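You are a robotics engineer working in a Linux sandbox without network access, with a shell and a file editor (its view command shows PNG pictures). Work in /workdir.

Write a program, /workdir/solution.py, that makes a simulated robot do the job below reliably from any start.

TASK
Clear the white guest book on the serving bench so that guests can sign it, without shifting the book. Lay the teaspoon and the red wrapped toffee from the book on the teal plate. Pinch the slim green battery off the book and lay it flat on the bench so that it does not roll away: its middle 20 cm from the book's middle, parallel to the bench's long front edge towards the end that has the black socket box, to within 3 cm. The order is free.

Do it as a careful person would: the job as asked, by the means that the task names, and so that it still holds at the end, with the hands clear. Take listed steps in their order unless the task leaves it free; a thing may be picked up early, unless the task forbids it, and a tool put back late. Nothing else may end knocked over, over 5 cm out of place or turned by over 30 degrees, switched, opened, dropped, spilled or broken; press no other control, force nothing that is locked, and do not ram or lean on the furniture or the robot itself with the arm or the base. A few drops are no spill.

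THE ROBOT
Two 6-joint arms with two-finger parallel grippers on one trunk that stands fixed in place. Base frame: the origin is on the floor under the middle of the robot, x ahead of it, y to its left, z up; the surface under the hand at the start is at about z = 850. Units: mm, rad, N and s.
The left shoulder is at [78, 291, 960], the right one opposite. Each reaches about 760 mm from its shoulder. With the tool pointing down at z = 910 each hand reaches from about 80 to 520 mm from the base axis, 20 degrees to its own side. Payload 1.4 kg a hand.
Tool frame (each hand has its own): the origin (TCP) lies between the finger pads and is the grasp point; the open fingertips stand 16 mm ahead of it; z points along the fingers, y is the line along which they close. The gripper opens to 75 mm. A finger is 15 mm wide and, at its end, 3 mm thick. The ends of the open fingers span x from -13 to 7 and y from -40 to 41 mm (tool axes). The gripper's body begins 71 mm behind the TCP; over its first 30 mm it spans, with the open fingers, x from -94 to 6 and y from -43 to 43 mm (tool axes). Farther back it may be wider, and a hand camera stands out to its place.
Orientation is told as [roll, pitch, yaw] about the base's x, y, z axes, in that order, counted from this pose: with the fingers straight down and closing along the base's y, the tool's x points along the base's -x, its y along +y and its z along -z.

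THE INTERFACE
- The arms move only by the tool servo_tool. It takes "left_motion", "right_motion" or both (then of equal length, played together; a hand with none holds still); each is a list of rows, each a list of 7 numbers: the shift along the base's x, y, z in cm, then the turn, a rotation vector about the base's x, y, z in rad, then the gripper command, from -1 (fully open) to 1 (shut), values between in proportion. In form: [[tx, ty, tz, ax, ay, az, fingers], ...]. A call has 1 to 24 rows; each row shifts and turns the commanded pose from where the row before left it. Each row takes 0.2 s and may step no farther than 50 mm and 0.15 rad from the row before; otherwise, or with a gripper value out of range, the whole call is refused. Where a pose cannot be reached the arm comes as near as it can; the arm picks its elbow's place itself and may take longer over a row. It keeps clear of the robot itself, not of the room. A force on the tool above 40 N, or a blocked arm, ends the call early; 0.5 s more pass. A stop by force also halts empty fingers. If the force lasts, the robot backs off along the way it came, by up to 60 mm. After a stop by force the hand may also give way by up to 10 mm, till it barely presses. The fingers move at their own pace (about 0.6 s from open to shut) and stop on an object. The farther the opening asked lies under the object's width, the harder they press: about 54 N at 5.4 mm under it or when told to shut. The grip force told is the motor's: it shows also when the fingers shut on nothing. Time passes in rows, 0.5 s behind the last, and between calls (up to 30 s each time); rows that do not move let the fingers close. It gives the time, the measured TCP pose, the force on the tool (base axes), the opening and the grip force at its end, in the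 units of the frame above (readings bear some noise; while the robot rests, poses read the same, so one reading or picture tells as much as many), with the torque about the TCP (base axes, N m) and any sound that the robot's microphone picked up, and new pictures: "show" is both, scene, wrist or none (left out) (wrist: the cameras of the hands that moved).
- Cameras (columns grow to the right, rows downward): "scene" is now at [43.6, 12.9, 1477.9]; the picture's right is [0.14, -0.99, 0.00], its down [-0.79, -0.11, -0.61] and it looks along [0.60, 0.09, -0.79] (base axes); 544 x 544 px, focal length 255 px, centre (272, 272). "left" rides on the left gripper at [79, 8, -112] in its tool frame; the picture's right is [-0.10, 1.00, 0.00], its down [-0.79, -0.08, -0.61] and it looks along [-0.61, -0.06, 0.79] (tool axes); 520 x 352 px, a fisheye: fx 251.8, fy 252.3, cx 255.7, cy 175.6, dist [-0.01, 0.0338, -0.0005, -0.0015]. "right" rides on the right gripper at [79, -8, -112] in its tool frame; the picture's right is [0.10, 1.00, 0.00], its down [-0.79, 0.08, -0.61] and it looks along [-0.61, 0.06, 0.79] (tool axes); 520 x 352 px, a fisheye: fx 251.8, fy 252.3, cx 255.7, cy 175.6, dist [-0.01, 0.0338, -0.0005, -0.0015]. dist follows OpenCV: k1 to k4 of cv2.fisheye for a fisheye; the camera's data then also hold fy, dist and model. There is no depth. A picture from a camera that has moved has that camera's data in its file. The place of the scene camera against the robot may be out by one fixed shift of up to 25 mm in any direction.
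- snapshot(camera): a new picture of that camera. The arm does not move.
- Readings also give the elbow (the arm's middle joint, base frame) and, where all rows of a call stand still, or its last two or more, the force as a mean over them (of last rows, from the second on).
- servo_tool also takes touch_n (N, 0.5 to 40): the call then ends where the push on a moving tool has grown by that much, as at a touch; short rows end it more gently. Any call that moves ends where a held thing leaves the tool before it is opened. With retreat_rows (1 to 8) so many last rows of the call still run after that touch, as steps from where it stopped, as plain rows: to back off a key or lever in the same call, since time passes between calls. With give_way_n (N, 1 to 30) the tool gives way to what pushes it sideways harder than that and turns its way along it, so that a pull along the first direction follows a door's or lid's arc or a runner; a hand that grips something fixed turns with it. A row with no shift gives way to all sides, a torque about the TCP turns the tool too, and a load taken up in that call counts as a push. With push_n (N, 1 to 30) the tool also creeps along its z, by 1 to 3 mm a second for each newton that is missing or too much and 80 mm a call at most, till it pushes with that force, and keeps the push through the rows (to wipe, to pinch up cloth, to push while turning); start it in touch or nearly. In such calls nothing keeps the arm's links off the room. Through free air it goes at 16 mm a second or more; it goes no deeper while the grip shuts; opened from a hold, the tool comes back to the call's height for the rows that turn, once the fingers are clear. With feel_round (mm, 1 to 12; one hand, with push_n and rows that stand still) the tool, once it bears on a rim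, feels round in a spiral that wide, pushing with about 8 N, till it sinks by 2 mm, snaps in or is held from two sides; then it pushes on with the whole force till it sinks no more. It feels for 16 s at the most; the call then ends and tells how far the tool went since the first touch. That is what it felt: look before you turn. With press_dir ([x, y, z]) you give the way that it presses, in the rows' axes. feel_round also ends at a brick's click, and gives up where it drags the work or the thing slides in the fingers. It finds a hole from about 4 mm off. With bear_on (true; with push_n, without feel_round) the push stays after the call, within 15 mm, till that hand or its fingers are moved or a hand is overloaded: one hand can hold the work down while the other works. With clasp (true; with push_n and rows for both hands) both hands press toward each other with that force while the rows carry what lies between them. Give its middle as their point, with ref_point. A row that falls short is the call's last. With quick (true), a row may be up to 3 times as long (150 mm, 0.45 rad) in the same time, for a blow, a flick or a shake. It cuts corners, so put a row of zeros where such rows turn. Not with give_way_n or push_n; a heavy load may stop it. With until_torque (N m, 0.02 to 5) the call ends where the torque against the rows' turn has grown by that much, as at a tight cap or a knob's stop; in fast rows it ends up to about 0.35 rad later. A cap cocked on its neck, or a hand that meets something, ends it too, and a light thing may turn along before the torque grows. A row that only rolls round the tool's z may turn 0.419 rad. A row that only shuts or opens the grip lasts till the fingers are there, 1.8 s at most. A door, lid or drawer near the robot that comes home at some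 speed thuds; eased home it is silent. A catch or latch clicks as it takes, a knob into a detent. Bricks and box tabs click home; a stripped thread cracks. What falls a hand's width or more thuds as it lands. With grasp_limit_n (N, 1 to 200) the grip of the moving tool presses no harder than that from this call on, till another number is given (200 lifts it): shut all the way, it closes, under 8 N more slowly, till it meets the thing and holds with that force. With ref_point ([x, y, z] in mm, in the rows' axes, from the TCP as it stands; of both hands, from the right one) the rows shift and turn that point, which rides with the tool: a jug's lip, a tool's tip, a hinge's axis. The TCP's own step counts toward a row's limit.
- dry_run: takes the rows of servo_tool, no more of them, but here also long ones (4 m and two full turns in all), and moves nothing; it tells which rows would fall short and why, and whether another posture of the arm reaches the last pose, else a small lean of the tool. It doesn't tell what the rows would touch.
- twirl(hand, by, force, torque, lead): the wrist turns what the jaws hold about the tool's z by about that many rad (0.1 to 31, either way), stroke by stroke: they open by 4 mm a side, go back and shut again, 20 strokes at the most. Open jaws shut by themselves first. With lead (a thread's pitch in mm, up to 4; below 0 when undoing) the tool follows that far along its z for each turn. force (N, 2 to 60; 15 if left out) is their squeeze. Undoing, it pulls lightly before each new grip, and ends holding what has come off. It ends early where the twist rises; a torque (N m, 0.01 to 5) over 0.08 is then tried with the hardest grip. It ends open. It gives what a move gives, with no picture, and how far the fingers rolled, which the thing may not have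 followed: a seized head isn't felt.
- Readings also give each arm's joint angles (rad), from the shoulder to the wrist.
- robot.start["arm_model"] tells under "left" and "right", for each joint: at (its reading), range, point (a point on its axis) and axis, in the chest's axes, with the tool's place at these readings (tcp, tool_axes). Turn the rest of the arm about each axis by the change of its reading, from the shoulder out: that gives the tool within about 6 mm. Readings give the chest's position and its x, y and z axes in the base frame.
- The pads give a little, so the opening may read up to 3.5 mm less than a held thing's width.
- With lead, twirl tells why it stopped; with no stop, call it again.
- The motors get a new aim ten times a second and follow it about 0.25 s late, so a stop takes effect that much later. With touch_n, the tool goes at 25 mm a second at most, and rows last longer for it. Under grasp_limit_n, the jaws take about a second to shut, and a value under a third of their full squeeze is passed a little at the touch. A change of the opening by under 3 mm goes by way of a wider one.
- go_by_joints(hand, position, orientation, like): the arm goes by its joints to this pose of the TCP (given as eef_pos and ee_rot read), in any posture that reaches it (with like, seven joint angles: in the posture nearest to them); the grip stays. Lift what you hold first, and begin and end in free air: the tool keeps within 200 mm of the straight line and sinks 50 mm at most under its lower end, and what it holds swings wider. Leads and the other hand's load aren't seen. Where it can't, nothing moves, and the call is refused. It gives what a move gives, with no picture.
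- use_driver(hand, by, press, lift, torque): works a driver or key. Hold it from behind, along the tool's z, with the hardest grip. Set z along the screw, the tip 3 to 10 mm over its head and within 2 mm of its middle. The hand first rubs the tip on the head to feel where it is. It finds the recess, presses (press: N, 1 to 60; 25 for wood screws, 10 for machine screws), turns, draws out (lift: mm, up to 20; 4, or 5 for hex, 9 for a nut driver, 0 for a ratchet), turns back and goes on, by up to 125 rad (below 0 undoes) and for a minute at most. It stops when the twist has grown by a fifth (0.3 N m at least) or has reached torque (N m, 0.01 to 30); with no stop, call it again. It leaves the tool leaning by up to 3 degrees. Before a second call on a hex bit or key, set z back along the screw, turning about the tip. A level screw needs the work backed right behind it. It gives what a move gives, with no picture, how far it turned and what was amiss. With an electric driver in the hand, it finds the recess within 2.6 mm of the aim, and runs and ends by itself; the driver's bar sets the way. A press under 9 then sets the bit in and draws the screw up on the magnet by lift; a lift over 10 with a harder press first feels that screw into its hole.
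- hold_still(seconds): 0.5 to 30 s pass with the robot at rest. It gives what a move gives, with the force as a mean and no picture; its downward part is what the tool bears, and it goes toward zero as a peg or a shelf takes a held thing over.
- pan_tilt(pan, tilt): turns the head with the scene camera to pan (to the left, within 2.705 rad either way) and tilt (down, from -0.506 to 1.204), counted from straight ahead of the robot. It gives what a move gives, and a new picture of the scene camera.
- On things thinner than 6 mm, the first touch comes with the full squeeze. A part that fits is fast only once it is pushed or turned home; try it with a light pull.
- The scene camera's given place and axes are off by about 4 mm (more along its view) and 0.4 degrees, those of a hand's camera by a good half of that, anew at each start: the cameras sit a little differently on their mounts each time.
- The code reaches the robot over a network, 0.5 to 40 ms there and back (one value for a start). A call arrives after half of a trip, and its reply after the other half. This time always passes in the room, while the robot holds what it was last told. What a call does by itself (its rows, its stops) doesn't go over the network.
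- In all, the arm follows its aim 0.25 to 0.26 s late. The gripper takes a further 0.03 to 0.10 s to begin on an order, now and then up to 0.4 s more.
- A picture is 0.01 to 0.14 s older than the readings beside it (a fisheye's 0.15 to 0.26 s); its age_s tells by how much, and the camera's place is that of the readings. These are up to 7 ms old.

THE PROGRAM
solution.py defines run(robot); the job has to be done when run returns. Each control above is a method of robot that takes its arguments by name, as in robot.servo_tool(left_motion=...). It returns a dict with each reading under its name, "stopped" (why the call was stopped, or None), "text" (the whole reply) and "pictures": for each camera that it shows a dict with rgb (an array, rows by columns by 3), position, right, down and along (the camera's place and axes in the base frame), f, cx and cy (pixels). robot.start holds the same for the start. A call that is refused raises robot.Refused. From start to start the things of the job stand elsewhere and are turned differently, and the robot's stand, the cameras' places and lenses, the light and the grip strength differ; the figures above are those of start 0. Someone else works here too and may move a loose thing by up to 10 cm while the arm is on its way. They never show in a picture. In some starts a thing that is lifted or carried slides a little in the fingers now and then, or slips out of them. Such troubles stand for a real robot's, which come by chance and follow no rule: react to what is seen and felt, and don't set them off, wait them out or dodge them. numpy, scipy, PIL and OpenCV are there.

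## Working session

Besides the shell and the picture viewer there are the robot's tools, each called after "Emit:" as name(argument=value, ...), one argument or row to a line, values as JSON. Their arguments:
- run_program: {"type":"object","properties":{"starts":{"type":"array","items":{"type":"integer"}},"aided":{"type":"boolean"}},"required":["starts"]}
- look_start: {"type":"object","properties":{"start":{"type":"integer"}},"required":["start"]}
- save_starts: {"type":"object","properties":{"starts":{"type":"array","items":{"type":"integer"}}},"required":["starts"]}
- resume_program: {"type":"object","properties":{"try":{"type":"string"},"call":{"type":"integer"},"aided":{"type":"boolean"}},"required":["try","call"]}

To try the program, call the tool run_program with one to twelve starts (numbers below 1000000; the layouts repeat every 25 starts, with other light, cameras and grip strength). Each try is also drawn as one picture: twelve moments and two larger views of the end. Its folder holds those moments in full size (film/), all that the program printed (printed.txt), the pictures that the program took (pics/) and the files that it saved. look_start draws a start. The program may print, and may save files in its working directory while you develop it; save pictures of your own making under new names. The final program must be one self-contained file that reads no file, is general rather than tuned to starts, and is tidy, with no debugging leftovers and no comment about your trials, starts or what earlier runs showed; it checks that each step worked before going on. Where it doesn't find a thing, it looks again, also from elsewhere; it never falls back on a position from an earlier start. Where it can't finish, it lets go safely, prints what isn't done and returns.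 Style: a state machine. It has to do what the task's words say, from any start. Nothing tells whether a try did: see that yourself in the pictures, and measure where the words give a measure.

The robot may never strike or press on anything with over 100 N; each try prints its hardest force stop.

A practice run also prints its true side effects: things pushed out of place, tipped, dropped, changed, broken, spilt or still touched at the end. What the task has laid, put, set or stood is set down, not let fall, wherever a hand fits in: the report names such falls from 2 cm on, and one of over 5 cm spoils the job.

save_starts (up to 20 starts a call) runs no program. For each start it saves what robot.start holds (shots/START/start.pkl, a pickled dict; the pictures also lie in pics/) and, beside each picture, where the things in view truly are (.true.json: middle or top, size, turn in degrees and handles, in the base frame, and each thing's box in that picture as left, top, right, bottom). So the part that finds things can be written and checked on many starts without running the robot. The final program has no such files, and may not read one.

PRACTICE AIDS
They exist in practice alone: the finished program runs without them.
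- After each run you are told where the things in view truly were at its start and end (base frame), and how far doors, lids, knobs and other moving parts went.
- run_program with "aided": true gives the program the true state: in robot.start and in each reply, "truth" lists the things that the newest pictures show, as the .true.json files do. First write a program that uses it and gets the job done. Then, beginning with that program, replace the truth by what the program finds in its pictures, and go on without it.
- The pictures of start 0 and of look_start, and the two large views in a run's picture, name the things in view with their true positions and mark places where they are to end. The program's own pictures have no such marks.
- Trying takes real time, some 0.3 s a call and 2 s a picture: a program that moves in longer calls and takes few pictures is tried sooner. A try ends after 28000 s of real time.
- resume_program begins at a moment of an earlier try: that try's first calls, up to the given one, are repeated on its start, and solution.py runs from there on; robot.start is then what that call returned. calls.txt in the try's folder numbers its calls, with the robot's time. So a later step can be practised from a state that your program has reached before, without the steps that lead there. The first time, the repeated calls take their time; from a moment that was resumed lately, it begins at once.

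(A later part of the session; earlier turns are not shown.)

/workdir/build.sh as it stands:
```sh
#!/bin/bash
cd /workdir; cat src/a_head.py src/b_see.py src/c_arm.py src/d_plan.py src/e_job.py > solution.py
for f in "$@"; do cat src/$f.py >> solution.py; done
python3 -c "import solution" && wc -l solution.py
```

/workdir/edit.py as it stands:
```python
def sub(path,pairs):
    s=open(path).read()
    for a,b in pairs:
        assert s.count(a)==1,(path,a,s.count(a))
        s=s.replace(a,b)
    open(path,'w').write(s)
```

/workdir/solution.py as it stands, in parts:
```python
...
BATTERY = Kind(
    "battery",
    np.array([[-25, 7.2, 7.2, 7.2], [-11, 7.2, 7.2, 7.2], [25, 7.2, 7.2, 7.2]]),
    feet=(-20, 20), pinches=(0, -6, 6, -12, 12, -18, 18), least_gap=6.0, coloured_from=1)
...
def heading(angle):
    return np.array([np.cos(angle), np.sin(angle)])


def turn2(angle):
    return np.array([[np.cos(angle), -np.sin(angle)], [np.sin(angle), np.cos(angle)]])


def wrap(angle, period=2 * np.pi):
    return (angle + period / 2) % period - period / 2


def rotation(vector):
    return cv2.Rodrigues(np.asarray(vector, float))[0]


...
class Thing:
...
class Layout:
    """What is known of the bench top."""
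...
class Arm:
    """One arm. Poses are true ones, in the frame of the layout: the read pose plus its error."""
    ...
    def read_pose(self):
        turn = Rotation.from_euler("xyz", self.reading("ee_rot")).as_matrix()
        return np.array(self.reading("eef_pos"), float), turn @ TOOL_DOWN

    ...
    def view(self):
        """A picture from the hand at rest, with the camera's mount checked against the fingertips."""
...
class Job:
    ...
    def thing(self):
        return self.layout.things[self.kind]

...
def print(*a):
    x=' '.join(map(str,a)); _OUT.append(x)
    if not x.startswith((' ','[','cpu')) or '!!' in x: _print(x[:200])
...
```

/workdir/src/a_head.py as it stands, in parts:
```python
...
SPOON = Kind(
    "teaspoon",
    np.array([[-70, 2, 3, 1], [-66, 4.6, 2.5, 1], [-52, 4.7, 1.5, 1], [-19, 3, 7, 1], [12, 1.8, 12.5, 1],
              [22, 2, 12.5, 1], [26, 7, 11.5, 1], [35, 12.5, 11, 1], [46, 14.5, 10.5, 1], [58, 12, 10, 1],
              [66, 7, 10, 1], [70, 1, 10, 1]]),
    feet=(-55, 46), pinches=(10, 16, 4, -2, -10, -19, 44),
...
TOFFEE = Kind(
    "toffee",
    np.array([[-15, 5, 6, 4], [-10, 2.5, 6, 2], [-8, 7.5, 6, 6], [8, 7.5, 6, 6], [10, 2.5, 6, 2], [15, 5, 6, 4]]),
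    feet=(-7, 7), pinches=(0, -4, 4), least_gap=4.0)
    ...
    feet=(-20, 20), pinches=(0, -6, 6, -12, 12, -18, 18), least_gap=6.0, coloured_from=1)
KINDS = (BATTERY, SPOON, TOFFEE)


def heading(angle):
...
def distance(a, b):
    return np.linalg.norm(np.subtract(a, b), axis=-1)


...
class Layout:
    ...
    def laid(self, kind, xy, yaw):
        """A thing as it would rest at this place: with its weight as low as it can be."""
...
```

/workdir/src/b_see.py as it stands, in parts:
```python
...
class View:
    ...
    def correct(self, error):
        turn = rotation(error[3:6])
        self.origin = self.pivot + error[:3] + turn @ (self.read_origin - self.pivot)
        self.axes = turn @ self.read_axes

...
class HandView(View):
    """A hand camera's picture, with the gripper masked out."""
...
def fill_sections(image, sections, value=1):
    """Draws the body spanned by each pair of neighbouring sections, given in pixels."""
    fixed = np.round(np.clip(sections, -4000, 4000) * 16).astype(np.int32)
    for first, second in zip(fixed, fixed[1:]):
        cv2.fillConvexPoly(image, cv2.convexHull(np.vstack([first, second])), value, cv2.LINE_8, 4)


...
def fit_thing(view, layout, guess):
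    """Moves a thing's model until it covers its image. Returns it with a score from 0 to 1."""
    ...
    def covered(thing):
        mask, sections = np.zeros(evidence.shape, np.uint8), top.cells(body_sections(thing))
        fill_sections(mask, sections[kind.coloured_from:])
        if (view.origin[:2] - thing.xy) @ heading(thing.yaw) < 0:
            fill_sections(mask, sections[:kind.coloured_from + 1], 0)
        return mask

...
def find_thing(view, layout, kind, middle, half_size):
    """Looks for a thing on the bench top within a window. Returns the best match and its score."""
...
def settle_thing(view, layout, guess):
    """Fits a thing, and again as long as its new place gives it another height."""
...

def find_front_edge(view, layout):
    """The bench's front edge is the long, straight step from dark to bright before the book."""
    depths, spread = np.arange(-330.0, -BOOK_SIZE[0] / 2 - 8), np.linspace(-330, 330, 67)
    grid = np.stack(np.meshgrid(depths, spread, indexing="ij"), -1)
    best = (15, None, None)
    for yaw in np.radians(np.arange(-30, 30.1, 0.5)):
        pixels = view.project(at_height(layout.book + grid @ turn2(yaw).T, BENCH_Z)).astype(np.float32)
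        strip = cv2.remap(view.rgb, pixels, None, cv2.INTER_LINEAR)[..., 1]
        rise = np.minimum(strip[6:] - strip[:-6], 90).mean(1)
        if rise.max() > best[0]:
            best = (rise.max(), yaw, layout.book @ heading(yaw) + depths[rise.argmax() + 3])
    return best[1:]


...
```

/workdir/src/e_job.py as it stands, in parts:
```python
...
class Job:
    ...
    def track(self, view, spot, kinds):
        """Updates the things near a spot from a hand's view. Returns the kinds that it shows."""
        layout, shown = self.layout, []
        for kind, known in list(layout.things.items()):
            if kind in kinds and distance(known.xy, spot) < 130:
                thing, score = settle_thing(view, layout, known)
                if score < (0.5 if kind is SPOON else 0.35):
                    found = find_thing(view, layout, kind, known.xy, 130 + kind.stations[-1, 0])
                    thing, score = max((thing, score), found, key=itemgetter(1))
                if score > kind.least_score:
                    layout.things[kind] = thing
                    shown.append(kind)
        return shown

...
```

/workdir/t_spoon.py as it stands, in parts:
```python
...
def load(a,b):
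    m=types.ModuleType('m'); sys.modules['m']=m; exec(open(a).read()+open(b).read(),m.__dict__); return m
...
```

```bash
cd /workdir && cat > t_bat.py <<'E'
"""t_bat run...: refit the battery from the truth in logged hand views"""
import sys,pickle,numpy as np
import solution as S
def views(d):
    class R: start=d['start']
    T={}; k=0
    for e in d['ev']:
        for _,_,r in d['log'][k:e['n']]: T.update({t['name']:t for t in r.get('truth',[])})
        k=e['n']; rep=d['log'][e['n']-1][2]; side=list(rep['pictures'])[0]
        if side=='scene': continue
        a=S.Arm(R,side); a.reply=rep; tcp,tool=a.read_pose; st=e['state']; Q=S.rotation(st[3:6])
        v=S.HandView(rep['pictures'][side],tcp,tool,a.gap,(Q@tool).T@(e['origin']-tcp-st[:3]),(Q@tool).T@e['axes']); v.correct(st)
        L=S.Layout(st[6:8],st[8],st[9:]); L.edge_yaw,L.edge_offset=e['edge']
        yield e,v,L,dict(T),a
if __name__=='__main__':
  for run in sys.argv[1:]:
    d=pickle.load(open(f'runs/{run}/log.pkl','rb'))
    for e,v,L,T,a in views(d):
        t=T['aa battery']
        if a.side!='right' or not 866<t['centre'][2]<871 or a.gap<20: continue
        g=S.Thing(S.BATTERY,np.array(t['centre'][:2])+L.book-T['guest book']['centre'][:2],np.radians(t['yaw']),861)
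        th,sc=S.fit_thing(v,L,g)
        print(run,e['n'],((th.xy-g.xy)@S.turn2(g.yaw)).round(1),round(np.degrees(S.wrap(th.yaw-g.yaw)),1),round(float(sc),2))
E
python3 t_bat.py 029_start44 029_start51 > /tmp/before.txt
python3 - <<'E'
from edit import sub
sub('src/b_see.py',[("""        if (view.origin[:2] - thing.xy) @ heading(thing.yaw) < 0:
            fill_sections(mask, sections[:kind.coloured_from + 1], 0)
""","""        if kind is BATTERY:     # its bare near end hides some of the green
            cap_is_near = (view.origin[:2] - thing.xy) @ heading(thing.yaw) < 0
            fill_sections(mask, sections[[0, 1] if cap_is_near else [2, 2]], 0)
""")])
E
./build.sh z_debug; python3 t_bat.py 029_start44 029_start51 > /tmp/after.txt; paste /tmp/before.txt /tmp/after.txt
```

```text
1420 solution.py
029_start44 6 [-3.5  1.2] -2.8 0.63	029_start44 6 [-1.   0.3] 0.2 0.62
029_start44 10 [-10.3   1.3] 1.7 0.38	029_start44 10 [-3.8  0.5] -1.4 0.59
029_start44 13 [-16.    2.1] -5.8 0.44	029_start44 13 [-3.   0.5] -0.5 0.62
029_start44 22 [-10.    0.2] -8.9 0.35	029_start44 22 [-5.  -2.4] -15.5 0.52
029_start44 26 [-35.2   4.8] -11.2 0.43	029_start44 26 [-4.5 -3.5] -18.2 0.49
029_start44 28 [-36.    3.6] -11.2 0.47	029_start44 28 [-2.3 -5.3] -17.6 0.54
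029_start44 38 [-13.   -0.1] 2.4 0.38	029_start44 38 [-4.  -0.8] -1.0 0.59
029_start44 40 [-11.5   0. ] -4.6 0.4	029_start44 40 [-4.5 -0.9] 0.2 0.55
029_start44 51 [-35.    2.3] -7.9 0.34	029_start44 51 [-0.5 -1.2] -1.6 0.41
029_start44 56 [-12.   0.] -5.2 0.39	029_start44 56 [-4.  -0.8] 0.6 0.53
029_start44 59 [-12.   -0.4] -2.4 0.4	029_start44 59 [-5.  -0.9] 0.6 0.58
029_start44 69 [-45.2   0.2] 0.0 0.17	029_start44 69 [-44.8  -0.5] 0.0 -0.05
029_start44 71 [-45.2   0.9] -0.3 0.11	029_start44 71 [-34. -10.] 8.0 0.0
029_start44 73 [-24.7 -19.1] 7.2 0.0	029_start44 73 [-43.3  -1.7] 0.0 0.13
029_start44 75 [-26.2 -17.5] 6.9 0.0	029_start44 75 [-31.   -9.1] 8.3 0.0
029_start44 77 [-27.5 -16.2] 6.2 0.0	029_start44 77 [-28.   -9.6] 8.3 0.0
029_start44 79 [-26.8 -17.1] 7.6 0.0	029_start44 79 [-40.3  -2. ] -2.3 0.33
029_start44 81 [-26.5 -16.6] 6.0 0.0	029_start44 81 [-41.7  -1.9] -1.5 0.3
029_start44 83 [-24.2 -18. ] 6.9 0.0	029_start44 83 [-42.8  -1.5] 0.0 0.14
029_start44 85 [-24. -20.] 5.8 0.0	029_start44 85 [-42.5  -1.5] -0.7 0.17
029_start51 6 [-1.3 -1. ] -0.3 0.83	029_start51 6 [-1.3 -1. ] -0.3 0.83
029_start51 8 [-2.5  0.1] 0.0 0.65	029_start51 8 [-2.5  0.1] 0.0 0.65
029_start51 10 [-3.  -0.8] 1.7 0.51	029_start51 10 [-3.  -0.8] 1.7 0.51
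029_start51 14 [-4.  0.] 1.7 0.31	029_start51 14 [-4.  0.] 1.7 0.31
```

```bash
cd /workdir && python3 - <<'E'
from edit import sub
sub('src/e_job.py',[("""                thing, score = settle_thing(view, layout, known)
                if score < (0.5 if kind is SPOON else 0.35):
                    found = find_thing(view, layout, kind, known.xy, 130 + kind.stations[-1, 0])
                    thing, score = max((thing, score), found, key=itemgetter(1))
                if score > kind.least_score:
                    layout.things[kind] = thing
                    shown.append(kind)
""","""                thing = follow_thing(view, layout, known)
                if thing:
                    layout.things[kind] = thing
                    shown.append(kind)
""")])
sub('src/b_see.py',[("""def find_front_edge(view, layout):
""","""def follow_thing(view, layout, known):
    \"\"\"Finds a thing again, or None. The farther from its known place, the clearer the match must be.\"\"\"
    kind, matches = known.kind, [settle_thing(view, layout, known)]
    if matches[0][1] < CLEAR_SCORE:
        matches.append(find_thing(view, layout, kind, known.xy, 130 + kind.stations[-1, 0]))
    for thing, score in sorted(matches, key=itemgetter(1), reverse=True):
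        if thing and score > np.interp(distance(thing.xy, known.xy), [8, 40], [kind.least_score, CLEAR_SCORE]):
            return thing
    return None


def find_front_edge(view, layout):
""")])
sub('src/a_head.py',[("""KINDS = (BATTERY, SPOON, TOFFEE)
""","""KINDS = (BATTERY, SPOON, TOFFEE)
CLEAR_SCORE = 0.5       # a match with a picture that leaves no doubt
""")])
E
./build.sh z_debug
cat > t_follow.py <<'E'
"""replay track() offline: from the logged previous estimate, compare with truth"""
import sys,pickle,numpy as np,glob
import solution as S
from t_bat import views
from multiprocessing import Pool
K={'teaspoon':(S.SPOON,'teaspoon'),'toffee':(S.TOFFEE,'wrapped toffee'),'battery':(S.BATTERY,'aa battery')}
def one(run):
    d=pickle.load(open(f'{run}/log.pkl','rb')); out=[]
    for e,v,L,T,a in views(d):
        if a.gap<17 : continue
        L.things={K[k][0]:L.laid(K[k][0],xy,yaw) for k,(xy,yaw,z) in e['things'].items()}
        for k,(kind,name) in K.items():
            if kind not in L.things or name not in T or S.distance(L.things[kind].xy,a.read_pose[0][:2])>130: continue
            true=np.array(T[name]['centre'][:2])+L.book-T['guest book']['centre'][:2]
            th=S.follow_thing(v,L,L.things[kind]); target=S.distance(true,a.read_pose[0][:2])<50
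            out.append((run[5:],e['n'],k,target,round(float(S.distance(L.things[kind].xy,true)),1),None if th is None else round(float(S.distance(th.xy,true)),1),None if th is None else round(float(th.score),2)))
    return out
if __name__=='__main__':
    res=sum(Pool(4).map(one,[r for p in sys.argv[1:] for r in sorted(glob.glob(f'runs/{p}*'))]),[])
    print(len(res))
    for r in res:
        if (r[5] is None and (r[3] or r[4]>12)) or (r[5] is not None and r[5]>11): print(r)
E
nproc; time python3 t_follow.py 029 027
```

```text
1429 solution.py
2
667
('029_start40', 12, 'toffee', np.True_, 0.5, None, None)
('029_start40', 17, 'toffee', np.True_, 0.5, None, None)
('029_start41', 10, 'teaspoon', np.False_, 0.3, 18.0, 0.41)
('029_start42', 10, 'battery', np.True_, 29.1, None, None)
('029_start44', 6, 'battery', np.False_, 61.5, 12.7, 0.62)
('029_start44', 22, 'battery', np.True_, 10.6, 11.6, 0.51)
('029_start44', 26, 'battery', np.True_, 11.6, 14.5, 0.48)
('029_start44', 28, 'battery', np.True_, 14.5, 17.2, 0.52)
('029_start44', 69, 'battery', np.True_, 13.9, None, None)
('029_start44', 71, 'battery', np.True_, 13.9, None, None)
('029_start44', 73, 'battery', np.True_, 13.9, None, None)
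('029_start44', 75, 'battery', np.True_, 13.9, None, None)
('029_start44', 77, 'battery', np.True_, 13.9, None, None)
('029_start44', 79, 'battery', np.True_, 13.9, None, None)
('029_start44', 81, 'battery', np.True_, 13.9, None, None)
('029_start44', 83, 'battery', np.True_, 13.9, None, None)
('029_start44', 85, 'battery', np.True_, 13.9, None, None)
('029_start49', 15, 'teaspoon', np.False_, 24.2, None, None)
('029_start50', 8, 'battery', np.False_, 49.8, None, None)
('029_start51', 10, 'teaspoon', np.False_, 9.7, 12.9, 0.31)
('027_start16', 72, 'teaspoon', np.True_, 9.2, 14.3, 0.6)
('027_start16', 74, 'teaspoon', np.True_, 16.9, 29.7, 0.48)
('027_start16', 76, 'teaspoon', np.True_, 34.9, 35.2, 0.43)
('027_start16', 82, 'teaspoon', np.True_, 35.2, 44.7, 0.34)
('027_start16', 85, 'teaspoon', np.True_, 43.7, 17.2, 0.45)
('027_start16', 87, 'teaspoon', np.True_, 17.2, 18.1, 0.59)
('027_start16', 93, 'teaspoon', np.True_, 24.3, 40.9, 0.38)
('027_start16', 96, 'teaspoon', np.True_, 45.8, 27.1, 0.4)
('027_start16', 98, 'teaspoon', np.True_, 27.3, 18.9, 0.56)
('027_start16', 101, 'teaspoon', np.True_, 18.9, 30.8, 0.47)
('027_start16', 103, 'teaspoon', np.True_, 32.8, 36.8, 0.43)
('027_start16', 110, 'teaspoon', np.True_, 36.8, None, None)
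('027_start16', 112, 'teaspoon', np.True_, 36.8, None, None)
('027_start16', 114, 'teaspoon', np.True_, 36.8, None, None)
('027_start16', 116, 'teaspoon', np.True_, 36.8, None, None)
('027_start16', 118, 'teaspoon', np.True_, 36.8, None, None)
('027_start16', 120, 'teaspoon', np.True_, 46.9, None, None)
('027_start16', 122, 'teaspoon', np.True_, 46.9, None, None)
('027_start16', 124, 'teaspoon', np.True_, 27.3, None, None)
('027_start16', 133, 'teaspoon', np.True_, 9.2, 22.3, 0.51)
('027_start16', 135, 'teaspoon', np.True_, 16.9, 22.7, 0.49)
('027_start16', 137, 'teaspoon', np.True_, 18.9, 32.2, 0.47)
('027_start16', 145, 'teaspoon', np.True_, 21.9, None, None)
('027_start16', 147, 'teaspoon', np.True_, 23.5, None, None)
('027_start16', 149, 'teaspoon', np.True_, 27.0, 42.7, 0.35)
('027_start16', 151, 'teaspoon', np.True_, 31.2, None, None)
('027_start16', 153, 'teaspoon', np.True_, 33.9, 53.7, 0.38)
('027_start16', 155, 'teaspoon', np.True_, 31.9, None, None)
('027_start16', 157, 'teaspoon', np.True_, 36.4, 55.2, 0.37)
('027_start16', 159, 'teaspoon', np.True_, 53.7, 53.6, 0.37)
('027_start16', 161, 'teaspoon', np.True_, 53.6, 55.4, 0.35)
('027_start16', 163, 'teaspoon', np.True_, 53.9, 55.9, 0.37)
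('027_start16', 165, 'teaspoon', np.True_, 55.9, 55.4, 0.36)
('027_start16', 167, 'teaspoon', np.True_, 57.4, 54.4, 0.37)
('027_start16', 169, 'teaspoon', np.True_, 54.4, 54.4, 0.38)
('027_start16', 178, 'teaspoon', np.True_, 7.0, 30.0, 0.42)
('027_start16', 180, 'teaspoon', np.True_, 16.5, 18.3, 0.48)
('027_start16', 187, 'teaspoon', np.True_, 18.3, None, None)
('027_start16', 190, 'teaspoon', np.True_, 21.4, None, None)
('027_start16', 192, 'teaspoon', np.True_, 21.4, None, None)
('027_start16', 194, 'teaspoon', np.True_, 27.0, None, None)
('027_start16', 196, 'teaspoon', np.True_, 27.5, None, None)
('027_start16', 198, 'teaspoon', np.True_, 28.0, None, None)
('027_start16', 200, 'teaspoon', np.True_, 28.0, None, None)
('027_start16', 202, 'teaspoon', np.True_, 27.5, None, None)
('027_start16', 204, 'teaspoon', np.True_, 28.5, 22.1, 0.32)
('027_start16', 206, 'teaspoon', np.True_, 22.1, None, None)
('027_start16', 208, 'teaspoon', np.True_, 22.1, None, None)
('027_start16', 210, 'teaspoon', np.True_, 22.1, None, None)
('027_start16', 212, 'teaspoon', np.True_, 22.1, None, None)
('027_start16', 214, 'teaspoon', np.True_, 22.1, None, None)
real	3m31.436s
user	4m50.086s
sys	0m28.218s
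```

```bash
cd /workdir && for s in 42 50; do grep -v -e shift -e move runs/029_start$s/trace.txt | cut -c1-130 | head -18; done; python3 ov.py 029_start42 8 10 && cp pics/ov.png pics/a.png && python3 ov.py 029_start50 6 8 && python3 -c "
import cv2,numpy as np
im=np.vstack([cv2.imread('pics/a.png'),cv2.imread('pics/ov.png')]); cv2.imwrite('pics/ov.png',cv2.resize(im,None,fx=.7,fy=.7,interpolation=cv2.INTER_AREA))"
```

```text
[0.0 #0] SURVEY
    survey book [557.3, -9.9] edge 0.5 144.1 tea [563.3, 50.0] 0.1 z861 s0.00 (true [564.0, 50.0, 868.0] 0 tilt 0) | bat [566.0, -
[11.7 #7] CHOOSE
    plan battery right along 0 aside 0 yaw 0.0 open 36.4 clear 4.0 tilt [25.0, 25.0] goal [559.0, -209.9] -2.5 cost 2.9
[11.7 #7] APPROACH
    look 10 [-9.4, 15.4, -1.0] [-0.0, -1.2, 0.4] plate [-18.3, 241.6] 71 31 off 2  
approach: the battery isn't where it was
[21.8 #10] RECOVER
[21.8 #10] SURVEY
    survey book [557.4, -10.1] edge 0.5 144.1 bat [596.9, -86.8] -0.8 z861 s0.00 (true [594.0, -87.0, 868.0] -3 tilt 12) | tea [56
[30.4 #14] CHOOSE
    plan battery right along 0 aside 0 yaw 0.0 open 36.4 clear 4.0 tilt [33.0, 33.0] goal [559.2, -210.1] -0.8 cost 6.1
[30.4 #14] APPROACH
    look 17 [-6.0, 11.7, 4.1] [0.2, -1.0, 0.1] plate [-16.7, 241.8] 53 17 off 2  
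    sight bat [592.4, -87.3] -4.7 z861 s0.56 (true [594.0, -87.0, 868.0] -3 tilt 12) | tea [563.3, 50.0] 0.1 z861 s0.00 (true [564
    plan battery right along 0 aside 0 yaw 0.0 open 36.4 clear 4.0 tilt [33.0, 33.0] goal [559.2, -210.1] -4.7 cost 6.3
[39.8 #17] STRADDLE
    look 19 [-5.6, 11.0, 3.8] [0.1, -0.7, -0.0] plate [-16.7, 241.8] 49 13 off 3  
[0.0 #0] SURVEY
    survey book [516.8, 82.9] edge 0.5 146.3 tea [518.5, 142.9] 0.2 z861 s0.00 (true [518.0, 143.0, 868.0] 0 tilt 0) | bat [522.7,
[9.2 #5] CHOOSE
    plan battery right along 0 aside 0 yaw 0.0 open 36.4 clear 4.0 tilt [33.0, 33.0] goal [518.5, -117.1] 0.5 cost 6.7
[9.2 #5] APPROACH
    look 8 [-4.2, 8.9, 1.2] [-5.0, -0.9, 2.7] plate [-0.6, 236.2] 68 36 off 3  
    sight bat [543.5, 35.4] 14.2 z861 s0.20 (true [563.0, 43.0, 868.0] 3 tilt 15) | tea [516.0, 142.1] 0.2 z861 s0.48 (true [518.0
    plan battery right along 0 aside 0 yaw 0.0 open 36.4 clear 4.0 tilt [33.0, 33.0] goal [518.5, -117.1] 14.2 cost 6.6
[19.4 #8] STRADDLE
    look 10 [-1.7, 10.4, 0.5] [-5.1, -1.3, 2.3] plate [-1.0, 235.6] 54 42 off 5  
    sight bat [561.5, 42.7] 3.4 z861 s0.52 (true [563.0, 43.0, 868.0] 3 tilt 15) | tea [515.8, 142.0] -0.2 z861 s0.45 (true [518.0
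[24.5 #10] BACK_OFF
[28.3 #11] APPROACH
    look 13 [-0.6, 7.9, -0.4] [-5.2, -0.7, 1.8] plate [0.6, 236.3] 54 29 off 4  
    sight bat [562.2, 42.9] 2.4 z861 s0.54 (true [563.0, 43.0, 868.0] 3 tilt 15) | tea [515.8, 142.0] -0.2 z861 s0.45 (true [518.0
    plan battery right along 0 aside 0 yaw 0.0 open 36.4 clear 4.0 tilt [41.0, 41.0] goal [518.5, -117.1] 2.4 cost 10.5
[30.6 #13] STRADDLE
    look 15 [-0.5, 7.8, -0.1] [-5.3, -0.7, 1.6] plate [1.0, 236.2] 55 28 off 3  Traceback (most recent call last):
  File "/workdir/ov.py", line 11, in <module>
    e=[e for e in evs if e['n']==n][0]; rep=d['log'][n-1][2]; side=list(rep['pictures'])[0]; pic=rep['pictures'][side]
      ~~~~~~~~~~~~~~~~~~~~~~~~~~~~~^^^
IndexError: list index out of range
```

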